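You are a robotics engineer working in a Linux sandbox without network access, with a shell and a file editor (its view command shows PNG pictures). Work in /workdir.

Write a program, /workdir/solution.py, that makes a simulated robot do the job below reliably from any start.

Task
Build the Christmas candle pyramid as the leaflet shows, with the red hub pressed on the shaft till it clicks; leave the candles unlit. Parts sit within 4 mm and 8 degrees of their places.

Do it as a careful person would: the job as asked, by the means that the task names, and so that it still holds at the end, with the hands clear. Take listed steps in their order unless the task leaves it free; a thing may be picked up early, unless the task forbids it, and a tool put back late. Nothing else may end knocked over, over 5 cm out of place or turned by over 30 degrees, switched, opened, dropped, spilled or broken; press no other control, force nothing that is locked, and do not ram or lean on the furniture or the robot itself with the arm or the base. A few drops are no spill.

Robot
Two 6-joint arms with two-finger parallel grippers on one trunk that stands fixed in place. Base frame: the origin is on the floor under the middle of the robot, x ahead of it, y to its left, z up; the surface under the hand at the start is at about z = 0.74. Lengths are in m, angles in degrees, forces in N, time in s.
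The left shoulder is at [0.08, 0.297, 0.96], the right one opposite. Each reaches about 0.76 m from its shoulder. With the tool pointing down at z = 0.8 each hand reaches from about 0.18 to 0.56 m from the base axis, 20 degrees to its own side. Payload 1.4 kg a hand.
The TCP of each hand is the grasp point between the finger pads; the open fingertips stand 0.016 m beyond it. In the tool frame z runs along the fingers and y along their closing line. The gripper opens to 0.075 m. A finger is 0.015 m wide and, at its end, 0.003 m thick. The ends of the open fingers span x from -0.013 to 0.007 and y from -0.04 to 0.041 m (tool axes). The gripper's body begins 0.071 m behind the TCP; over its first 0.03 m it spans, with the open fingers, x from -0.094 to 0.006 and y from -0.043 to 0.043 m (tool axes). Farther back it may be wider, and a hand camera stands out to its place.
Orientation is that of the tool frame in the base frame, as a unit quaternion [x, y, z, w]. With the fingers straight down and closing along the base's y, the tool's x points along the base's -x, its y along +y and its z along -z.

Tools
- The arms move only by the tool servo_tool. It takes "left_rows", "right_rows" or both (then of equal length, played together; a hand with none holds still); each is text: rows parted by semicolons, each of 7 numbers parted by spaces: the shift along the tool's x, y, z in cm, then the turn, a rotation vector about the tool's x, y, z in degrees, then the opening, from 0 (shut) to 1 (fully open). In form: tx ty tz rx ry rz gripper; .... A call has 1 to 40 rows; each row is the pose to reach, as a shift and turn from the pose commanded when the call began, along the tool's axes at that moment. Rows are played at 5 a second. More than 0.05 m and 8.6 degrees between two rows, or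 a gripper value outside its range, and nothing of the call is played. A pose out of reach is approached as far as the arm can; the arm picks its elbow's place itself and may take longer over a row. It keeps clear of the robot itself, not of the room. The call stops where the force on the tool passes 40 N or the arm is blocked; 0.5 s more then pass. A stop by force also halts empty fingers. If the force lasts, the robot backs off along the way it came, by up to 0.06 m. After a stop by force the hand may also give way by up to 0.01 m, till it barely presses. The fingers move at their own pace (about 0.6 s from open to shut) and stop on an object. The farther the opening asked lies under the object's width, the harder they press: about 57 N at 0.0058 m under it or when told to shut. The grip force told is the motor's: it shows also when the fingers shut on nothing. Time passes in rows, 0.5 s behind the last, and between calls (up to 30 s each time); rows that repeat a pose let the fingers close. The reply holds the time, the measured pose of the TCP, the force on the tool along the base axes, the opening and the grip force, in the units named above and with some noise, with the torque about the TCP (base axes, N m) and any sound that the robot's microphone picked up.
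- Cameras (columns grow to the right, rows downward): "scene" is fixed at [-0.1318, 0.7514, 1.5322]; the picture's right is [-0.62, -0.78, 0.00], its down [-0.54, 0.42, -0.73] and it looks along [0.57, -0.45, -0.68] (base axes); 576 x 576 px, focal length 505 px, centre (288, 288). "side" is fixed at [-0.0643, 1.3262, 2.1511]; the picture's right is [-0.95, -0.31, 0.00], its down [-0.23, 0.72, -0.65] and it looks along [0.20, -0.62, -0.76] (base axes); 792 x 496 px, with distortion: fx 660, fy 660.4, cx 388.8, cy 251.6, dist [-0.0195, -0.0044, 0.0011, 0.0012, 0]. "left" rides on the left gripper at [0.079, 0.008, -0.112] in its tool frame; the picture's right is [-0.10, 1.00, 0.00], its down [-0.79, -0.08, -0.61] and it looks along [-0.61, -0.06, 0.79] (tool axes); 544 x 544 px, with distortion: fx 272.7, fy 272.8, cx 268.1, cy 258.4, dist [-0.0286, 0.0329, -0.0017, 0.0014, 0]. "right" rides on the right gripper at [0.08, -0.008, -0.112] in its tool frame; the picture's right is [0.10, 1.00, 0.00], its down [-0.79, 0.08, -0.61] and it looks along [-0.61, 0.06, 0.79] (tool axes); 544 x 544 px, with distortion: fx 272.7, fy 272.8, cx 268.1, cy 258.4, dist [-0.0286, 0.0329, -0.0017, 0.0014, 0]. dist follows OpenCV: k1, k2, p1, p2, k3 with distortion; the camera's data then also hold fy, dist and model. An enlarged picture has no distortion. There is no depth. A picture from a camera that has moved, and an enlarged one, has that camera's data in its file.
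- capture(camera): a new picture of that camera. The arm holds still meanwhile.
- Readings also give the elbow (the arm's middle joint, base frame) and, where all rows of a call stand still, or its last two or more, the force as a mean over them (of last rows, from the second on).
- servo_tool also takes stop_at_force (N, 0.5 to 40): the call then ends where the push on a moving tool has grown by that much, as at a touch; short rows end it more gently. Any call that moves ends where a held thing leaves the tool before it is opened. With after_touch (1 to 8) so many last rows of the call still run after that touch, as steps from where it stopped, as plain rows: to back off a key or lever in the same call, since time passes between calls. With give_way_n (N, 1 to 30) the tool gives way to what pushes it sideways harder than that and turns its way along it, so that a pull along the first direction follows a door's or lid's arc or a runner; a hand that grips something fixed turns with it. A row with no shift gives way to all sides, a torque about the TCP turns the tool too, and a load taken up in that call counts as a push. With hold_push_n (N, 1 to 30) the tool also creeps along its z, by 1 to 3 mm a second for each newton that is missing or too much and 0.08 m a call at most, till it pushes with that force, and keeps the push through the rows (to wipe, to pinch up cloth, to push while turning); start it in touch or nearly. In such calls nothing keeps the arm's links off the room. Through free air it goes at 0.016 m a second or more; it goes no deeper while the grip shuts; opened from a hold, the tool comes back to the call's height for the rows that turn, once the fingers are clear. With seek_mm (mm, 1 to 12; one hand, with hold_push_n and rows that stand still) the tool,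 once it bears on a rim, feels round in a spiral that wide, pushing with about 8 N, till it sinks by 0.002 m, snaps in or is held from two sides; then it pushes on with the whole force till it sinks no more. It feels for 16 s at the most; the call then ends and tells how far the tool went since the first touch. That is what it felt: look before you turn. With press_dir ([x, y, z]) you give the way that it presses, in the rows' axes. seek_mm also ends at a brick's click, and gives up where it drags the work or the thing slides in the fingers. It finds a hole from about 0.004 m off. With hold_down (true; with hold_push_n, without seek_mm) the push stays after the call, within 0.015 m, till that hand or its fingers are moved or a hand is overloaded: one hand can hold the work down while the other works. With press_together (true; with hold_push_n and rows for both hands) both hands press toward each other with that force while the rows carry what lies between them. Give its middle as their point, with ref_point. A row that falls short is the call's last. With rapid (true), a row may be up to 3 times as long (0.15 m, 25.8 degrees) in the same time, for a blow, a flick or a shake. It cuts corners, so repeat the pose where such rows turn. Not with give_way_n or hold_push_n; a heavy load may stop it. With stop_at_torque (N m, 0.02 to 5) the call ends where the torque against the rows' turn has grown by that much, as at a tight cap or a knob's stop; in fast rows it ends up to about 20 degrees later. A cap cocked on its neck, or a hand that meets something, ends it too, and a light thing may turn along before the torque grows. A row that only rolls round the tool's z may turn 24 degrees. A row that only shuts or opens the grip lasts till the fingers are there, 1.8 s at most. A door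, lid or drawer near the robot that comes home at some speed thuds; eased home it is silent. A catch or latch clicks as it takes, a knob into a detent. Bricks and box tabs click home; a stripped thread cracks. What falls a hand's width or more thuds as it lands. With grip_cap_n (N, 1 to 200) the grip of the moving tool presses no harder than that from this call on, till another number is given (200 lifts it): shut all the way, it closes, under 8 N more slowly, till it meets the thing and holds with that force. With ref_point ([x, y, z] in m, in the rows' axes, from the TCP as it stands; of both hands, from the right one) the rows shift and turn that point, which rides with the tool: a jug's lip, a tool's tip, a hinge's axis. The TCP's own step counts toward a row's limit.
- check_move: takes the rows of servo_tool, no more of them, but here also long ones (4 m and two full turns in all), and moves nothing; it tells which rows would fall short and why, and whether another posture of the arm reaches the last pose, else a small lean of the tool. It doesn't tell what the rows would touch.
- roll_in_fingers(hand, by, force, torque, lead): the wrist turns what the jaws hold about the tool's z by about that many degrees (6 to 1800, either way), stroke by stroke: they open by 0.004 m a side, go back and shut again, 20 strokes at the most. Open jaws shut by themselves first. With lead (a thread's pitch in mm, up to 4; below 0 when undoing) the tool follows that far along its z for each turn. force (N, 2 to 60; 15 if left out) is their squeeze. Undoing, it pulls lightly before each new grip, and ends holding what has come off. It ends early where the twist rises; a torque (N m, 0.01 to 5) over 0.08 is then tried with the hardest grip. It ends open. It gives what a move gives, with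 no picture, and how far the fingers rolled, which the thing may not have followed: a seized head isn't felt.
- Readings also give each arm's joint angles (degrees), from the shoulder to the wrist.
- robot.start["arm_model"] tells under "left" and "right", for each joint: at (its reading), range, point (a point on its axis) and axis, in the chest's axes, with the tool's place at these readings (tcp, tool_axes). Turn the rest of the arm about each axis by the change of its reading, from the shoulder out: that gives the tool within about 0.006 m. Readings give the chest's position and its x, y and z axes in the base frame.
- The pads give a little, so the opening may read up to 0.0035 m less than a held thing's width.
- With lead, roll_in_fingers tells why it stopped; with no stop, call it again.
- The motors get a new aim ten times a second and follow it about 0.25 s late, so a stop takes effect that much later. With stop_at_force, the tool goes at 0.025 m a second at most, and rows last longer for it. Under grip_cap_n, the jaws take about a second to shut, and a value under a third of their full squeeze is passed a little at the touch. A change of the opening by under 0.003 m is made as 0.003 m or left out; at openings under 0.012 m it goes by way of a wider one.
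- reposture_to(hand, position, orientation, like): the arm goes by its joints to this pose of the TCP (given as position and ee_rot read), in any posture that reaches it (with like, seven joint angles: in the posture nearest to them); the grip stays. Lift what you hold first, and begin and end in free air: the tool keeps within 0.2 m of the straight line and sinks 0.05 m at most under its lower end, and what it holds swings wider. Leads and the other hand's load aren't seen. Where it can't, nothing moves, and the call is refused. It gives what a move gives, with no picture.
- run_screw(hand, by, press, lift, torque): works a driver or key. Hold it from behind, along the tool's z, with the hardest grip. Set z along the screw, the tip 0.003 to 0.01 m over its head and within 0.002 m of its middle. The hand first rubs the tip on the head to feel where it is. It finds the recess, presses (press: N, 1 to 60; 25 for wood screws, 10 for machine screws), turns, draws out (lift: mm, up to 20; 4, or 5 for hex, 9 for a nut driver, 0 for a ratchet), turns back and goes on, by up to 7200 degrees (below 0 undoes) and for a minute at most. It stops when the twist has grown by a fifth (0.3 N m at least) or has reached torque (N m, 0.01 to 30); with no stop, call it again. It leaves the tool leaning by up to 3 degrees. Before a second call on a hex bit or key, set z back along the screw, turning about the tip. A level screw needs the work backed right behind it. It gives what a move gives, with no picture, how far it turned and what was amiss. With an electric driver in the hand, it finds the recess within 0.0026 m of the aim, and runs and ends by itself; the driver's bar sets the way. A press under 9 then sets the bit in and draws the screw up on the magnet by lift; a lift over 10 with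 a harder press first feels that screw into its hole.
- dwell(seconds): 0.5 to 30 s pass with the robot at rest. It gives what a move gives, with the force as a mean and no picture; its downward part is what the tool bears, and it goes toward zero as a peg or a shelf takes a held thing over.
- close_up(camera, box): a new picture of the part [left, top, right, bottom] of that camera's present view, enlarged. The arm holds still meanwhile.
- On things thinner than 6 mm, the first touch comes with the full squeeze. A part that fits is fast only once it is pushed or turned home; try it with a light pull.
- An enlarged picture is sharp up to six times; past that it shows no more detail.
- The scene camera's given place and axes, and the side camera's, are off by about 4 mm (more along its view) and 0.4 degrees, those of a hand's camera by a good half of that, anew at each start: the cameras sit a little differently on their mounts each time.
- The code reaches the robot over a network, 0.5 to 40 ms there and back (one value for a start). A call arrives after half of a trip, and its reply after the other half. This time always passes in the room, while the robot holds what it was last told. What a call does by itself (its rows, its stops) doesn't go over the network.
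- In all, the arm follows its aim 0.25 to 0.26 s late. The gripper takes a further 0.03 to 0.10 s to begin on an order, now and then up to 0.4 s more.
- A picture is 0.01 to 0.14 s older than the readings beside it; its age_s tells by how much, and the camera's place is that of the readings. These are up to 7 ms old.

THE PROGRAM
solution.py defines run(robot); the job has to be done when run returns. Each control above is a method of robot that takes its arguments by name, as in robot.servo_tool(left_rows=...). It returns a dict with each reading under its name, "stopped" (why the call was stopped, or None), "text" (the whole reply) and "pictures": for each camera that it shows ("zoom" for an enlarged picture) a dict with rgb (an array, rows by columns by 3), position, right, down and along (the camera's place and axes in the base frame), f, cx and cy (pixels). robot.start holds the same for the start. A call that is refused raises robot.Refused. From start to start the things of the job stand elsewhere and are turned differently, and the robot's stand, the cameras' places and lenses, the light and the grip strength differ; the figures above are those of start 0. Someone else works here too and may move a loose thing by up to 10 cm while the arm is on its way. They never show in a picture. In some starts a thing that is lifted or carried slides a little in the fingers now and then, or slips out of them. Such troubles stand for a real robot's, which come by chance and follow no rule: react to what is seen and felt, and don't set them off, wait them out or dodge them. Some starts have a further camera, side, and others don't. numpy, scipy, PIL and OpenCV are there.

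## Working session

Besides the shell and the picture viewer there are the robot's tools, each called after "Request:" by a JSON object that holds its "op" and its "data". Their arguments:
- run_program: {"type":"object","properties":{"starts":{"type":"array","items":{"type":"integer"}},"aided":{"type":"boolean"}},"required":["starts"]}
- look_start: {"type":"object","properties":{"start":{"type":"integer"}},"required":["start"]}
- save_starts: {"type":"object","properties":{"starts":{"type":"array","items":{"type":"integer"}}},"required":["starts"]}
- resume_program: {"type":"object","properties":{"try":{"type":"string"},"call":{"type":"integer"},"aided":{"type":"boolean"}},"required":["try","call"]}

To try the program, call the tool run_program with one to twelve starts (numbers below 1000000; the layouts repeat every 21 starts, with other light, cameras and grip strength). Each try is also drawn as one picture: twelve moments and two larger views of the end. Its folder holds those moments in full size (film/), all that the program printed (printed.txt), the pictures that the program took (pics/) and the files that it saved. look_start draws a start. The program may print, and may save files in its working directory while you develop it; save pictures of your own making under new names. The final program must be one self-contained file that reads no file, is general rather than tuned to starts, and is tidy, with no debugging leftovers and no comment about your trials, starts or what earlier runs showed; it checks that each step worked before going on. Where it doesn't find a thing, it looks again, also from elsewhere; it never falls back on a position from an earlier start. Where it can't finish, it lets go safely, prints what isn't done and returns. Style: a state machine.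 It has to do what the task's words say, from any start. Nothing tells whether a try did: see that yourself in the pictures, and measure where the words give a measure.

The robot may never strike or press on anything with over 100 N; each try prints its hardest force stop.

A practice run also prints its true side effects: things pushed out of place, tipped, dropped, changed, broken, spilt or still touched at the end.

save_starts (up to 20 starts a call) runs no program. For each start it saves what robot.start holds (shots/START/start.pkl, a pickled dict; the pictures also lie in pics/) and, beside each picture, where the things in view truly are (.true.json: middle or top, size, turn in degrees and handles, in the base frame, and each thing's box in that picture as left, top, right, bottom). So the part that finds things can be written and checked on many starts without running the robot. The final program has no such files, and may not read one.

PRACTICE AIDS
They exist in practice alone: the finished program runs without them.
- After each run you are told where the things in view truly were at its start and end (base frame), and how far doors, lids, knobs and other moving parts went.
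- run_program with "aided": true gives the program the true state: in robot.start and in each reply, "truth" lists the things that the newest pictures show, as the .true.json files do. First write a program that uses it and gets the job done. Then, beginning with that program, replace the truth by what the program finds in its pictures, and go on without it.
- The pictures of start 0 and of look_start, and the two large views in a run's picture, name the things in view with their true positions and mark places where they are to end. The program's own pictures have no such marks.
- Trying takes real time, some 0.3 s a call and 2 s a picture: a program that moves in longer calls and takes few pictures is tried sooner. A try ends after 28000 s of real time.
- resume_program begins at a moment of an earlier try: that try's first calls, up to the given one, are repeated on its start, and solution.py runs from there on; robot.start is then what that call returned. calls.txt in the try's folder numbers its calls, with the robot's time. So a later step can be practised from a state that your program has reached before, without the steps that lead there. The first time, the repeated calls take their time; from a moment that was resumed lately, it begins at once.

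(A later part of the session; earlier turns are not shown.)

```bash
cd /workdir && cat src/h_world*
```

```text
# ---------------------------------------------------------------------------------------------
# The parts: how each may be held, and what is known of where it is.
# ---------------------------------------------------------------------------------------------

SPIN = 10 * DEG
STEM_HEIGHT = 18.3 * MM
EMPTY, THIN = 0.5 * MM, 5 * MM
SIGHT = ry(-16 * DEG) @ EZ
TILTS = np.concatenate([np.arange(-165, 0, 15), np.arange(0, 60, 6), np.arange(60, 181, 15)]) * DEG
HOLDERS = {'turntable': [(45, -319, 1)], 'cross': [(45, -192, 0)],
           'pillar': [(-88, -138 - 46 * k, 2) for k in range(4)], 'candle': [(-162, -55 - 48 * k, 0) for k in range(4)],
           'paddle': [(x, y, 7.5) for x in (-140, -4) for y in (170, 245, 320)]}
WHOLE_KIT = vec(-0.33, -0.41), vec(0.14, 0.48)
STATIONS = {'left': [((-0.05, 0.03), (0, 0), 0), ((-0.19, 0.12), (0, 0.2), -0.6), ((-0.18, 0.32), (0, -0.1), 0.6),
                     ((0.02, 0.28), (0.2, 0), 0), ((-0.08, 0.2), (0.5, 0), 0), ((-0.2, 0.25), (0, 0.5), -1.2),
                     ((-0.19, -0.05), (0, -0.2), 0)],
            'right': [((-0.19, -0.3), (0, 0), 0), ((-0.17, -0.1), (0, 0), 0.6), ((0, -0.12), (0.3, 0), 0),
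                      ((0, -0.3), (0.2, 0), -0.6), ((-0.14, -0.22), (0.4, 0.3), 0)]}


class Kind:
    """count: how many the kit has. rolls: the turns about x at which it may rest.
    period: the turn about z that leaves it as good as before. A hold is a spot, its width, how far it lies beyond
    the TCP, a turn of the closing line about x, and how much less it is liked than the best. In mm and degrees."""

    def __init__(self, name, shape, count, rolls, period, holds):
        self.name, self.shape, self.count, self.holds = name, shape, count, holds
        self.rolls, self.period = vec(*rolls) * DEG, period * DEG
        self.tries = 80 if name in ('snowman', 'paddle') else 12 * count + 12
        self.round = self.period < 1.5 * SPIN
        self.spins = pose(rotation=rz(np.arange(1 if shape.flat else 36) * SPIN))
        self.likes = self.spins[::round(self.period / SPIN)]

    def by_blade(self, width):
        return self.shape.flat & (np.greater(width, 18 * MM) | np.less(width, THIN))

    def squared(self, G, width):
        """What becomes of grasps once the pads have turned a paddle's stem square to them."""
        askew = wrap(np.arctan2(G[..., 2, 1], G[..., 1, 1]), math.pi / 2) * (self.shape.flat & ~self.by_blade(width))
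        return turned(G, rx(-askew), EZ * STEM_HEIGHT)

    def prepare(self, arm):
        """Lists the poses of the hand, in the part's frame, in which only the pads meet the part."""
        grasps = []
        for (spot, width, depth, roll, cost), tilt in itertools.product(self.holds, TILTS):
            for flip in (0, math.pi) if self.shape.flat else (0,):
                axes = rx(roll * DEG) @ tool_axes(0, tilt, flip)
                G = self.spins @ pose(vec(*spot) * MM - axes @ vec(1.5 if depth > 10 else 0.2 * depth - 4.3, 0, depth) * MM, axes)
                points = apply(inv(G[:9:2]), self.shape.skin)
                if min(hand_distance(arm, points, (width + extra) * MM).min() for extra in (4, 12)) > 0.5 * MM:
                    grasps.append((G, np.full(len(G), width * MM), np.full(len(G), cost * MM)))
        self.grasps, self.widths, self.costs = (np.concatenate(column) for column in zip(*grasps or rim_grasps()))
        self.square = np.abs(self.grasps[:, 1, 1] * self.grasps[:, 2, 1]) * self.shape.flat < 0.01


def rim_grasps():
    """The base is held by its rim, a corner of one finger dipped into a candle's hole, the hand tilted clear of the cross."""
    for side, lean, tilt in itertools.product((1, -1), (18, 26, 34), (0, 9, 12)):
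        axes = rx(-side * tilt * DEG) @ tool_axes(0, lean * DEG)
        G = pose(rotation=rz(np.arange(4) * math.pi / 2)) @ pose((vec(-1.8, side * 85, 13.8) - axes @ vec(6, -side * 13.4, 14.5)) * MM, axes)
        yield G, np.full(4, 8 * MM), np.full(4, (abs(lean - 26) / 12 + tilt ** 2 / 60 + 3 * (lean < 2 * tilt)) * MM)


def make_kinds():
    def along(*holds):
        return [((0, 0, z), width, depth, 0, cost) for z, width, depth, cost in holds]

    stem = [((x, 0, STEM_HEIGHT / MM), 10.3 + 2.2 * abs(askew), depth, roll + 15 * askew, cost + 1.5 * abs(askew))
            for x, depth, cost in ((22, 7, 0), (36, 7, 1), (8, 11, 3), (20, 11, 1), (33, 11, 2), (46, 11, 2.5))
            for roll in (0, 90) for askew in (0, 1, -1)]
    edges = [((97, 0, STEM_HEIGHT / MM), 43.4, 11, 30.5 + askew, 6 + abs(askew) / 10) for askew in (0, 10, -10)]
    faces = [(rx(30.5 * DEG) @ (94, y, 0) + EZ * STEM_HEIGHT / MM, 2.5, 7, 120.5, 5) for y in (14, -14)]
    return {kind.name: kind for kind in (
        Kind('base', base_shape(), 1, [0], 90, []),
        Kind('candle', candle_shape(), 4, [0, 0, 90], 10, along((56, 14, 6, 0), (38, 14, 8, 0.5), (22, 14, 6, 1))),
        Kind('pillar', pillar_shape(), 4, [0, 0, 90], 10, along((119, 16, 5, 0), (68, 15, 6, 0), (17, 16, 5, 1))),
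        Kind('tree', tree_shape(), 2, [0, 103], 10, along((34, 24, 9, 0.5), (20, 30, 7, 0), (47, 18, 10, 2.5))),
        Kind('hub', hub_shape(), 1, [0, 0, 90, 140], 60, along((31, 16, 6, 0), (32, 16, 9, 0.5), (11, 57.8, 7, 3))),
        Kind('cross', cross_shape(), 1, [0, 0, 170], 90, along((18, 27.4, 9, 0), (20, 27.4, 9, 0.5), (21, 27.4, 10, 1))),
        Kind('turntable', turntable_shape(), 1, [0, 0, 12, 109], 10,
             along((140, 8, 3, 0), (100, 8, 3, 0), (65, 8, 3, 0), (170, 5, 6, 3))),
        Kind('snowman', snowman_shape(), 1, [0, 94], 360, along((44, 22, 7, 0), (19, 28, 7, 1))),
        Kind('paddle', paddle_shape(), 6, np.arange(5, 360, 15), 360, stem + edges + faces))}


class Thing(Frame):
    """A part. Its covariance is in its parent's axes. For the snowman, facing gathers what tells its spin.
    The hub is fast once it has clicked. Misses are the grasps that have failed to pick it up."""

    def __init__(self, kind):
        super().__init__(pose(), None, kind.shape)
        self.kind, self.seat, self.known, self.fast, self.failures = kind, None, False, False, 0
        self.covariance, self.facing, self.misses = spread(1.5, 1.5), np.zeros(len(SPINS)), []

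    def attach(self, parent, covariance):
        super().attach(parent)
        self.covariance = covariance

    def unseat(self):
        self.attach(None, spread(1.5, 1.5))
        self.seat = None

    def lose(self):
        self.unseat()
        self.known, self.facing = False, 0 * self.facing


class Seat:
    """A place of the leaflet, in the frame of the part that carries it, how far a part sinks into it,
    how much of that it may be short when it is let go, and how far above the mouth its way down begins."""

    def __init__(self, carrier, local, depth, slack=1.5, rise=15):
        self.carrier, self.local, self.depth, self.slack, self.rise = carrier, local, depth * MM, slack * MM, rise * MM

    @property
    def T(self):
        return self.carrier.T @ self.local

    def goal(self, thing):
        """The thing's pose in the seat that needs the least turn from its present one."""
        yaw, period = yaw_of(inv(self.T) @ thing.T), thing.kind.period
        return self.T @ pose(rotation=rz(yaw if thing.kind.round else round(yaw / period) * period))

    def hidden(self, eyes):
        """From which of some places, in the seat's frame, its carrier hides its mouth."""
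        return self.carrier.shape.hides(apply(self.local, EZ * (self.depth + 4 * MM)), apply(self.local, eyes), MM)

    def miss(self, thing):
        return gap(thing.T, self.goal(thing))

    def takes(self, thing, leeway=1.0):
        """Whether the thing sits in the seat, well within what the leaflet allows."""
        miss = self.miss(thing) / leeway
        return norm(miss[:2]) < 3 * MM and abs(miss[2]) < self.slack + 1.2 * MM and norm(miss[3:]) < 6.5 * DEG


class World:
    def __init__(self, robot):
        self.kinds = make_kinds()
        self.tray = Frame(pose(), None, tray_shape())
        news = {}
        self.arms = [Arm(robot, side, news) for side in ('left', 'right')]
        self.parts = [Thing(kind) for kind in self.kinds.values() for _ in range(kind.count)]
        self.unseen = Frame(pose(), None, Shape(grain=12).box(-120, 130, -390, 0, 180, 185).done())
        self.rng = np.random.default_rng(0)
        for kind in self.kinds.values():
            kind.prepare(self.arms[0])

    @property
    def things(self):
        return [part for part in self.parts if part.known]

    def named(self, name):
        return [part for part in self.parts if part.kind.name == name]

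    def other(self, arm):
        return self.arms[arm is self.arms[0]]

    def holder(self, thing):
        return next((arm for arm in self.arms if arm.held is thing), None)

    def riders(self, carrier):
        return [thing for thing in self.things if carrier in thing.chain()]

    def hands(self):
        return [solid for arm in self.arms for solid in arm.solids()]

    def loads(self):
        return [arm.held for arm in self.arms if arm.held]

    def solids(self):
        return [self.tray] + self.things + self.hands()

    def space(self, arm, skip=(), alone=False):
        """Till the tall turntable has been found, the hands stay above it wherever it may be."""
        skip = list(skip) + self.riders(arm.hand) + (self.riders(self.other(arm).hand) if alone else [])
        return Space(arm, [self.tray] + [thing for thing in self.things if thing not in skip]
                     + [self.unseen] * (not self.things), None if alone else self.other(arm))

    # ----- looking

    def match(self, arms, views, loose, reaches):
        """Fits the hands by the tray, and the loose things (each with how far it may have moved) with them.
        Nothing is changed till the fit is accepted."""
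        free = {arm.hand: arm.doubt() for arm in arms} | {thing: thing.covariance + noise for thing, noise in loose.items()}
        before = [frame.local for frame in free]
        fit = Fit(views, [self.tray] + list(loose), self.solids(), free, reaches)
        fit.arms, fit.views, fit.poses = arms, views, [frame.local for frame in free]
        for frame, local in zip(free, before):
            frame.local = local
        return fit

    def accept(self, fit):
        for frame, local in zip(fit.free, fit.poses):
            frame.local = local
        for arm in fit.arms:
            arm.learn(fit.spread(arm.hand))
        for thing in fit.free[len(fit.arms):]:
            thing.covariance = fit.spread(thing)

    def look(self, arms, spot, radius, reaches):
        """A whole and an enlarged picture from each arm. Returns them and whether they showed where the hands are."""
        fit = self.match(arms, [arm.snap() for arm in arms] + [arm.snap(spot, radius) for arm in arms], {}, reaches)
        sure = fit.support()[0] > 0.42
        if sure:
            self.accept(fit)
        return fit.views, sure

    def locate(self, arm, least):
        """Finds the tray, with at least so much support, in one picture without a close guess. Returns whether it did."""
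        view, best = arm.snap(), (least, None)
        view.gain = None
        Fit([view], arm.fingers, arm.solids(), {arm.camera: spread(2.5, 0.2)}, (6, 3, 1.5))
        arm.stalk.local = pose(arm.camera.local[:3, 3])
        for camera in camera_guesses(view, [self.tray]):
            arm.hand.local = camera @ inv(arm.camera.local)
            share, count = Fit([view], [self.tray], self.solids(), {arm.hand: spread(15, 2)}, (12, 12, 8, 5, 2.5)).support()
            if count > 150 and share > best[0]:
                best = share, arm.hand.local
        found = best[1]
        if found is not None:
            arm.anchor = shifted(arm.anchor, (found - arm.true_pose(arm.state))[:3, 3] * (1, 1, 0))
            arm.doubt()
            arm.hand.local = found
            arm.learn(spread(3, 0.5))
            arm.gain = view.balance(self.tray)
            self.accept(self.match([arm], [view], {}, (5, 2.5, 1.5)))
        arm.moved_to(arm.reading)
        return found is not None

    def find_tray(self, arm):
        self.park(self.other(arm))
        for k, (x, y) in enumerate(itertools.product((-0.13, -0.19, -0.07), (0, -0.07, 0.07))):
            self.travel(arm, self.vantage(arm, vec(x, y + (0.08 if arm.side == 'left' else -0.15), 0), 0.42, vec(0.3, 0, -1)))
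            if self.locate(arm, 0.6 - 0.017 * k):
                return
        raise Blocked('the tray is not in sight')

    def tour(self, arm, stations, distance):
        """Views from above each station: a spot, the slant of the sight and the hand's spin."""
        views = []
        self.park(self.other(arm))
        for spot, slant, spin in stations:
            with contextlib.suppress(NoWay):
                self.travel(arm, self.vantage(arm, vec(*spot, 0), distance, vec(*slant, -1), spin))
                taken, sure = self.look([arm], vec(*spot, 0), distance / 2, (14, 7, 3.5, 1.5))
                views += [view.keep(self.hands() + self.loads()) for view in taken if sure]
        return views

    def confirm(self, thing, T, views, unseen, least=0.55):
        """Whether the views show the thing at about this pose, which it then takes. Where they hardly show
        that place at all, the answer is unseen."""
        frame = Frame(T, None, thing.shape)
        solids = [self.tray] + [other for other in self.things if other is not thing]
        refine(frame, best_views(views, frame, 6), solids, 2, (6, 4, 3), not thing.known)
        share, count = frame.seen
        log('   confirm', thing.kind.name, '%.2f/%d' % frame.seen, gap(T, frame.T) / vec(MM, MM, MM, DEG, DEG, DEG))
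        if count < 50:
            return unseen
        if share > least:
            self.adopt(thing, frame.T, thing.parent)
        return share > least

    def find_turn(self, rotor, hub, views):
        """The rotor spins at a touch. Finds its turn, and that of the hub on it, by all that rides on them."""
        riders, views = self.riders(rotor), best_views(views, rotor, 4)
        free = {part: spread(0.3, (0.1, 0.1, 5)) for part in (rotor, hub) if part in riders}
        start = [part.local for part in free]
        best = 0, start
        for k in range(36):
            for part, local in zip(free, start):
                part.local = local @ pose(rotation=rz(k * SPIN * (part is rotor)))
            fit = Fit(views, riders, [self.tray] + self.things, free, (9, 4, 2.5))
            share = np.mean([share for share, count in map(fit.support, riders) if count > 20] or [0]) + 0.05 * (k == 0)
            best = max(best, (share, [part.local for part in free]), key=operator.itemgetter(0))
            if k == 0 and share > 0.75:
                break
        for part, local in zip(free, best[1]):
            part.local = local
        log('   rotor', '%.2f' % best[0], [round(yaw_of(inv(a) @ b) / DEG, 1) for a, b in zip(start, best[1])])

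    def find(self, views, low, high):
        """Looks in a box for the parts that aren't known, first in the tray's holders."""
        hints = [(self.kinds[name], pose(vec(*spot) * MM)) for name in HOLDERS for spot in HOLDERS[name]]
        evidence = Evidence([view for view in views if view.dist is not None], low, high)
        for thing in self.things:
            evidence.explain(thing)
        for kind in self.kinds.values():
            missing = [part for part in self.named(kind.name) if not part.known]
            if missing:
                solids = [thing for thing in self.things if not any(part in thing.chain() for part in missing)]
                guesses = [(1, T) for hint, T in hints if hint is kind] + evidence.guesses(kind.shape, kind.rolls, self.rng)
                for part, frame in zip(missing, detect(kind, len(missing), views, guesses, [self.tray] + solids)):
                    self.adopt(part, frame.T)
                    evidence.explain(part)
                    log('   found', kind.name, '%.2f' % frame.share, part.T[:3, 3] * 1000, 'tilt %.0f yaw %.0f' % (math.acos(min(1, part.T[2, 2])) / DEG, yaw_of(part.T) / DEG))

    def adopt(self, part, T, parent=None):
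        """Of the poses that look alike, takes the one nearest to the last. The base lies flat on the tray."""
        likes = T @ pose(rotation=rz(np.arange(part.shape.symmetry) * 2 * math.pi / part.shape.symmetry))
        T = min(likes, key=lambda like: norm(gap(part.T, like)[3:]))
        part.known, part.parent, part.local = True, None, T
        part.attach(parent, spread(1.5, 1.5))
        if not part.kind.holds:
            part.local, part.covariance = pose(T[:3, 3] * (1, 1, 0), rz(yaw_of(T))), spread((1.5, 1.5, 0.1), (0.05, 0.05, 1))

    # ----- going places

    def travel(self, arm, q, opening=None):
        """Takes the arm, with what it holds, to a posture by a free way."""
        way = self.space(arm).way(arm.q, q, max(arm.width, opening or 0), arm.load())
        if way is None:
            raise NoWay('no free way')
        if opening is not None:
            arm.grip = opening / FULL_OPENING
        arm.droop = np.zeros(3)
        arm.follow([q for q in way for _ in range(2)][:-1], 30 * MM)

    def first_free(self, arm, q, margin, wish=None):
        space = self.space(arm)
        for some in np.array_split(q, 1 + len(q) // 12):
            for posture in some[space.clearance(some, arm.width, arm.load()) > margin]:
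                if wish is None or wish(posture):
                    return posture
        raise NoWay('no free place for the hand')

    def park(self, arm):
        """Takes the arm out of the other's way."""
        side = np.sign(arm.root[1])
        q, room = arm.angles(arm.stand @ pose([(0.24, side * y, z) for z in (1.02, 1.06) for y in (0.38, 0.33, 0.28, 0.24, 0.2)],
                                              tool_axes(0, 8 * DEG)))
        q = q[room > 0]
        q = q[np.minimum(self.space(arm).clearance(q, arm.width, arm.load()), 15 * MM).argmax()]
        if np.abs(q - arm.q).max() > 10 * DEG:
            self.travel(arm, q)

    def outlooks(self, arm, spot, distance):
        """Postures in which the hand's camera sees a spot above the fingers, their sights, spins and costs."""
        bearing = math.atan2(*(spot - arm.footing()[:3, 3])[1::-1])
        headings, leans, spins, stretch = (grid.ravel() for grid in np.meshgrid(
            bearing + np.arange(-60, 61, 20) * DEG, np.arange(-20, 71, 10) * DEG, np.arange(-90, 91, 30) * DEG, (1, 1.25, 1.6)))
        axes = tool_axes(headings, leans, spins)
        sight = axes @ SIGHT
        q, room = arm.angles(pose(spot - sight * distance * stretch[:, None] - axes @ arm.camera.local[:3, 3], axes))
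        cost = stretch + 0.1 * np.abs(q[:, 4]) + 0.02 / np.maximum(room, 1e-3)
        return [column[room > 0.05] for column in (q, sight, spins, cost)]

    def vantage(self, arm, spot, distance, toward=-EZ, spin=0.0, wish=None):
        """A free posture from which the hand's camera sees a spot, looking about that way."""
        q, sight, spins, cost = self.outlooks(arm, spot, distance)
        order = np.argsort(cost + norm(sight - unit(toward)) + 0.2 * np.abs(spins - spin))
        return self.first_free(arm, q[order[:300]], 15 * MM, wish)

    def clear_view(self, arm, points, skip, most):
        """A test of whether less than a share of some points is hidden from the camera in a posture."""
        other = self.other(arm)
        solids, balls = [solid for solid in self.things + other.solids() if solid not in skip], other.balls_at(other.q)

        def test(posture):
            eye = apply(arm.pose_at(posture), arm.camera.local[:3, 3])
            rays = eye + (points - eye) * np.linspace(0, 1, 20)[:, None, None]
            hidden = (norm(rays[..., None, :] - balls) < LINK_RADII).any((0, 2))
            for solid in solids:
                back = inv(solid.T)
                hidden |= solid.shape.hides(apply(back, eye), apply(back, points), 0.5 * MM)
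            return hidden.mean() < most

        return test

    def go_to_see(self, thing, toward):
        """Brings the free hand that can best look that way at a thing there, and returns its arm."""
        spot, distance = thing.middle, max(0.2, 2.6 * thing.shape.radius)

        def cost(arm):
            _, sight, _, costs = self.outlooks(arm, spot, distance)
            return (costs + norm(sight - unit(toward))).min(initial=9)

        arm = min((arm for arm in self.arms if not arm.held), key=cost)
        if not self.other(arm).held:
            self.park(self.other(arm))
        points = (spot + apply(thing.T, thing.shape.corners)) / 2
        try:
            q = self.vantage(arm, spot, distance, toward, wish=self.clear_view(arm, points, [thing], 0.25))
        except NoWay:
            q = self.vantage(arm, spot, distance, toward)
        self.travel(arm, q)
        return arm

    def watch(self, worker, points, skip):
        """Brings the other hand's camera to see some points across the worker's line of sight. Returns the arms that see."""
        arm, spot = self.other(worker), points.mean(0)
        q, sight, spins, cost = self.outlooks(arm, spot, 0.27)
        across = np.abs(sight @ unit(spot - worker.camera.T[:3, 3]))
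        q = q[np.argsort(0.6 * cost + 2 * across ** 2 + np.abs(sight[:, 2] + 0.6) + 0.05 * np.abs(spins))[:400]]
        for most in (0.25, 0.4, 0.7):
            with contextlib.suppress(NoWay):
                self.travel(arm, self.first_free(arm, q, 16 * MM, self.clear_view(arm, points, skip, most)))
                return [worker, arm]
        return [worker]
```

```bash
cd /workdir && for s in 102 86 88 90; do echo "--- $s"; awk '/^   route snowman/{on=1} /^   route tree/{on=0} on' runs/036_start$s/dev.txt | awk '/^== put/{p=1} p' | cut -c1-170 | head -24; done
```

```text
--- 102
== put call 108 cpu 57
   put left lean 47 [-30.11 -17.25  21.89] 12.5
   eyes 2 [array([ 0.83, -0.21, -0.51]), array([-0.2 ,  0.76, -0.62])] 0.27776302800127456
     look 31 tray 0.88/393 | l  -1.8  -0.2  -1.6   0.3   0.3  -0.1 m6 | r   0.8  -0.3  -1.4  -0.2  -0.5   0.2 m10
       snowman   0.81/369   0.5   0.1  -1.1  -0.1   0.7   0.1 | sd   0.3   0.3   0.3   1.5   0.6   1.5
       turntable 0.88/659   0.2  -0.1  -0.4   0.1  -0.0   0.0 | sd   0.2   0.2   0.2   0.2   0.2   0.9
       base      0.84/911   0.1   0.1  -0.0  -0.0   0.0  -0.1 | sd   0.2   0.3   0.1   0.0   0.0   0.1
   facing 19.7 3.1 yaw -152
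   at [  1.72  -2.36 -17.33] [-0.4  -0.99  1.53] short [-0.21  0.18 -2.95] [-4.83  3.26  0.75]
      hover [ 0.38 -0.23 -1.86] droop [0. 0. 0.] warp [-0.6  -0.13  0.21]
     look 32 tray 0.91/131 | l   0.3   1.5  -0.8   0.1   0.1   0.1 m6 | r  -0.1  -0.0  -0.1  -0.0  -0.1  -0.0 m1
       snowman   0.78/342  -0.0   0.0   0.1  -0.0   0.0   0.0 | sd   0.3   0.2   0.3   1.6   0.6   1.5
       turntable 0.96/482   0.1  -0.0  -0.1  -0.0  -0.2  -0.0 | sd   0.2   0.2   0.1   0.2   0.2   0.9
       base      0.85/657  -0.1  -0.1  -0.0  -0.0  -0.0  -0.0 | sd   0.2   0.2   0.1   0.0   0.0   0.1
   at [-0.24 -1.96 -6.56] [-0.19 -0.16  0.01] short [ 0.28 -0.31 -2.2 ] [0.78 0.6  1.21]
     look 33 tray 0.90/110 | l  -0.6  -0.1  -0.8   0.0   0.1  -0.1 m1 | r   0.1  -0.0   0.0  -0.0  -0.0   0.0 m0
       snowman   0.68/319   0.1  -0.0  -0.0   0.0   0.2   0.0 | sd   0.3   0.3   0.4   1.6   0.6   1.5
       turntable 0.91/460  -0.1  -0.1  -0.0  -0.0  -0.7   0.9 | sd   0.2   0.2   0.1   0.2   0.2   1.5
       base      0.82/692  -0.2   0.1  -0.0  -0.0  -0.0  -0.1 | sd   0.2   0.2   0.0   0.0   0.0   0.1
   at [0.48 0.06 3.52] [ 0.03 -0.99  1.01] short [ 0.55  0.7  -0.78] [ 0.9  -0.29  0.01]
     look 34 tray 0.91/98 | l  -0.6  -0.4   0.3   0.1  -0.0  -0.1 m1 | r  -0.0   0.0   0.1   0.0  -0.0   0.0 m0
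       snowman   0.66/314   0.2   0.1  -0.0  -0.1   0.1   0.1 | sd   0.3   0.3   0.4   1.6   0.6   1.5
       turntable 0.86/444   0.0  -0.1   0.0   0.4  -0.3  -1.9 | sd   0.2   0.2   0.1   0.2   0.2   1.8
       base      0.85/685   0.1   0.1  -0.0  -0.0  -0.0   0.0 | sd   0.2   0.3   0.0   0.0   0.0   0.1
--- 86
== put call 108 cpu 57
   put left lean 48 [-33.07 -12.39  21.7 ] 6.5
   eyes 2 [array([ 0.8 , -0.38, -0.46]), array([ 0.23,  0.81, -0.54])] 0.2755359504092492
     look 32 tray 0.74/400 | l  -1.7   0.2  -0.6  -0.1  -0.2  -0.0 m8 | r   1.3  -1.7  -2.6  -0.2  -0.1   0.1 m14
       snowman   0.79/361   0.2   1.1   1.7  -0.8  -0.5   0.2 | sd   0.3   0.3   0.3   1.9   0.6   1.8
       turntable 0.83/671  -0.1   0.1  -0.0   0.1  -0.1  -0.1 | sd   0.3   0.2   0.2   0.2   0.2   1.0
       base      0.92/765   0.8   1.2  -0.0  -0.0   0.0   0.4 | sd   0.2   0.4   0.1   0.0   0.0   0.1
   facing 10.7 6.0 yaw -161
   at [ -1.19  -1.06 -14.53] [-0.61  0.97  1.61] short [-0.93 -0.05 -1.14] [-4.78  2.88  1.43]
      hover [-0.23  0.81 -1.13] droop [0. 0. 0.] warp [-0.79  0.25 -0.46]
     look 33 tray 0.85/150 | l   0.4   0.7   0.2  -0.0  -0.1   0.1 m3 | r   0.0  -0.1  -0.1   0.0  -0.0   0.0 m0
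       snowman   0.77/323   0.1  -0.0   0.0   0.0   0.0  -0.1 | sd   0.3   0.2   0.3   1.9   0.5   1.8
       turntable 0.90/482  -0.1  -0.0   0.0  -0.0  -0.0  -0.1 | sd   0.2   0.2   0.1   0.2   0.1   0.9
       base      0.93/584  -0.1  -0.3   0.0   0.0  -0.0   0.1 | sd   0.2   0.3   0.1   0.0   0.0   0.1
   at [-1.04  0.41 -6.31] [0.22 0.06 0.08] short [-0.42  1.32 -1.11] [-4.98  3.19  2.12]
     look 34 tray 0.80/162 | l  -0.5   0.4  -1.2  -0.0   0.0  -0.2 m2 | r  -0.1  -0.0  -0.1   0.0  -0.0  -0.0 m0
       snowman   0.69/297  -0.0   0.0   0.1  -0.0  -0.0  -0.0 | sd   0.3   0.3   0.3   1.9   0.6   1.8
       turntable 0.88/450   0.2   0.1  -0.0  -0.4  -0.0  -0.6 | sd   0.2   0.2   0.1   0.2   0.1   2.1
       base      0.92/635   0.1   0.1  -0.0   0.0  -0.0  -0.1 | sd   0.2   0.3   0.0   0.0   0.0   0.2
   at [ 0.44 -1.01  4.81] [-0.36  0.01 -0.52] short [ 0.25 -0.62 -0.45] [ 1.78 -1.53 -0.27]
     look 35 tray 0.85/149 | l   0.7   1.2   0.9  -0.1  -0.3  -0.1 m5 | r  -0.2   0.0  -0.2   0.0  -0.0  -0.0 m1
       snowman   0.68/302   0.4   0.0  -0.3  -0.0   0.6   0.0 | sd   0.3   0.3   0.4   1.9   0.6   1.8
       turntable 0.85/437   0.3  -0.0  -0.0   0.6  -0.7  -1.2 | sd   0.2   0.2   0.1   0.2   0.2   2.4
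       base      0.93/588   0.1  -0.3  -0.0   0.0  -0.0  -0.1 | sd   0.2   0.3   0.0   0.0   0.0   0.2
--- 88
== put call 104 cpu 55
   put left lean 15 [-35.26  -0.74  21.66] 12.7
   eyes 2 [array([-0.2 , -0.13, -0.97]), array([ 0.48,  0.71, -0.51])] 0.27610935622883487
     look 29 tray 0.81/559 | l   0.0   0.1  -1.2   0.0   0.1   0.0 m1 | r  -1.9   0.4  -0.9  -0.1   0.1   0.1 m4
       snowman   0.65/318   0.4  -0.1  -0.4   0.2   0.2   0.0 | sd   0.4   0.3   0.3   0.7   0.6   2.1
       turntable 0.97/606   0.2  -0.1  -0.1   0.3   0.0   0.2 | sd   0.2   0.2   0.2   0.2   0.1   0.8
       base      0.98/664  -0.0  -0.4   0.0   0.0   0.0  -0.1 | sd   0.1   0.2   0.1   0.0   0.0   0.1
   facing 9.3 0.9 yaw -179
   at [ -2.1   -0.87 -17.36] [ 0.15  0.1  -0.03] short [-2.71 -1.54 -2.41] [-7.11  4.78 -0.23]
      hover [0.98 0.22 0.68] droop [0. 0. 0.] warp [1.71 1.65 0.37]
     look 30 tray 0.93/224 | l   0.1   0.1  -0.2  -0.0   0.0   0.1 m1 | r  -0.0  -0.3  -0.0  -0.0  -0.1  -0.0 m1
       snowman   0.68/240  -0.1   0.1   0.1  -0.1  -0.0  -0.0 | sd   0.3   0.3   0.3   0.7   0.5   2.1
       turntable 0.97/496  -0.0  -0.0  -0.1   0.0   0.0  -0.1 | sd   0.2   0.2   0.2   0.2   0.1   0.8
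       base      0.95/496   0.1   0.0   0.0  -0.0   0.0   0.0 | sd   0.1   0.2   0.1   0.0   0.0   0.1
   at [ 1.44  0.24 -4.03] [-0.01  0.01 -0.22] short [1.12 0.49 0.76] [ 1.87 -1.6   1.93]
     look 31 tray 0.94/210 | l  -0.4  -0.6  -0.5   0.1   0.1  -0.1 m1 | r   0.0  -0.2  -0.1   0.0  -0.0   0.0 m0
       snowman   0.69/192   0.0   0.0  -0.1  -0.0  -0.1  -0.0 | sd   0.3   0.3   0.3   0.7   0.5   2.2
       turntable 0.97/443   0.2   0.0  -0.0  -0.4  -0.6   1.4 | sd   0.1   0.2   0.2   0.2   0.1   0.9
       base      1.00/427   0.1   0.1   0.0  -0.0   0.0   0.0 | sd   0.1   0.2   0.1   0.0   0.0   0.1
   at [ 0.2  -0.32  3.63] [-0.65 -0.71  1.46] short [-0.5  -0.15  0.31] [ 4.32 -3.08 -0.53]
     look 32 tray 0.93/192 | l  -0.4  -1.7   0.6   0.0  -0.1  -0.1 m4 | r   0.0  -0.1   0.0  -0.0  -0.0   0.0 m0
       snowman   0.75/178   0.1   0.1   0.0  -0.1   0.1  -0.0 | sd   0.3   0.3   0.3   0.7   0.5   2.2
       turntable 0.97/422   0.0   0.0  -0.1   0.4  -0.3  -0.3 | sd   0.2   0.2   0.2   0.2   0.1   1.0
       base      1.00/414   0.0   0.2  -0.0  -0.0   0.0   0.0 | sd   0.2   0.2   0.0   0.0   0.0   0.1
--- 90
== put call 98 cpu 55
   put left lean 47 [-30.39 -15.84  22.11] 11.2
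   eyes 2 [array([ 0.84, -0.23, -0.49]), array([-0.13,  0.73, -0.67])] 0.27710689212578615
     look 28 tray 0.86/380 | l   0.1  -0.6  -0.2   0.1   0.2  -0.2 m3 | r  -1.1   0.2  -0.1   0.0  -0.0   0.1 m2
       snowman   0.81/351   0.5   0.1  -0.8  -0.1   1.0   0.1 | sd   0.3   0.3   0.3   1.6   0.6   1.5
       turntable 0.89/661   0.3   0.1  -0.3   0.1  -0.1   0.1 | sd   0.2   0.2   0.2   0.2   0.1   1.0
       base      0.92/937  -0.1  -0.9  -0.0  -0.0   0.0   0.0 | sd   0.2   0.3   0.1   0.0   0.0   0.1
   facing 22.5 6.3 yaw -151
   at [  1.62  -2.51 -16.78] [-0.44 -1.38  0.22] short [ 0.64 -1.18 -1.46] [-3.51  0.62  1.16]
      hover [ 0.57 -0.27 -1.4 ] droop [0. 0. 0.] warp [-0.02 -0.27 -0.83]
     look 29 tray 0.91/117 | l   0.6   1.7  -0.3   0.1   0.0   0.1 m9 | r  -0.1  -0.3  -0.1  -0.0  -0.0   0.0 m1
       snowman   0.77/321   0.1   0.0  -0.1  -0.0  -0.0   0.1 | sd   0.3   0.2   0.3   1.6   0.6   1.5
       turntable 0.96/479   0.1  -0.0  -0.0  -0.0  -0.1  -0.1 | sd   0.2   0.2   0.1   0.2   0.2   0.9
       base      0.90/724  -0.2  -0.2  -0.0   0.0  -0.0  -0.0 | sd   0.2   0.2   0.1   0.0   0.0   0.1
   at [ 0.23 -2.41 -5.89] [-0.17 -0.42 -0.3 ] short [ 0.68 -0.44 -1.17] [ 2.89 -0.81  0.33]
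      hover [ 0.06 -1.34  0.  ] droop [ 0.23 -0.11 -0.56] warp [-0.12 -0.1  -1.06]
     look 30 tray 0.93/109 | l  -0.1   0.0  -0.1  -0.0   0.0  -0.1 m1 | r  -0.1  -0.1  -0.0  -0.0  -0.0   0.0 m0
       snowman   0.78/322  -0.0  -0.0   0.0   0.0  -0.0   0.0 | sd   0.3   0.2   0.3   1.6   0.6   1.5
       turntable 0.95/480   0.0  -0.0  -0.0  -0.0  -0.0   0.0 | sd   0.2   0.2   0.1   0.2   0.2   0.9
       base      0.90/722   0.0   0.2  -0.0   0.0  -0.0  -0.0 | sd   0.2   0.2   0.1   0.0   0.0   0.1
   at [ 0.3  -1.12 -5.03] [ 0.03 -0.12 -0.15] short [ 0.37 -1.41 -0.65] [ 1.39 -0.2   1.31]
     look 31 tray 0.93/93 | l  -0.7  -1.5  -0.4   0.0   0.1  -0.3 m4 | r  -0.0   0.1   0.1  -0.0  -0.0   0.0 m0
       snowman   0.72/302   0.1  -0.0   0.1   0.0  -0.0  -0.0 | sd   0.3   0.3   0.3   1.6   0.6   1.5
       turntable 0.90/434  -0.0  -0.2  -0.0   0.3  -0.9   0.2 | sd   0.2   0.2   0.1   0.2   0.2   1.5
```

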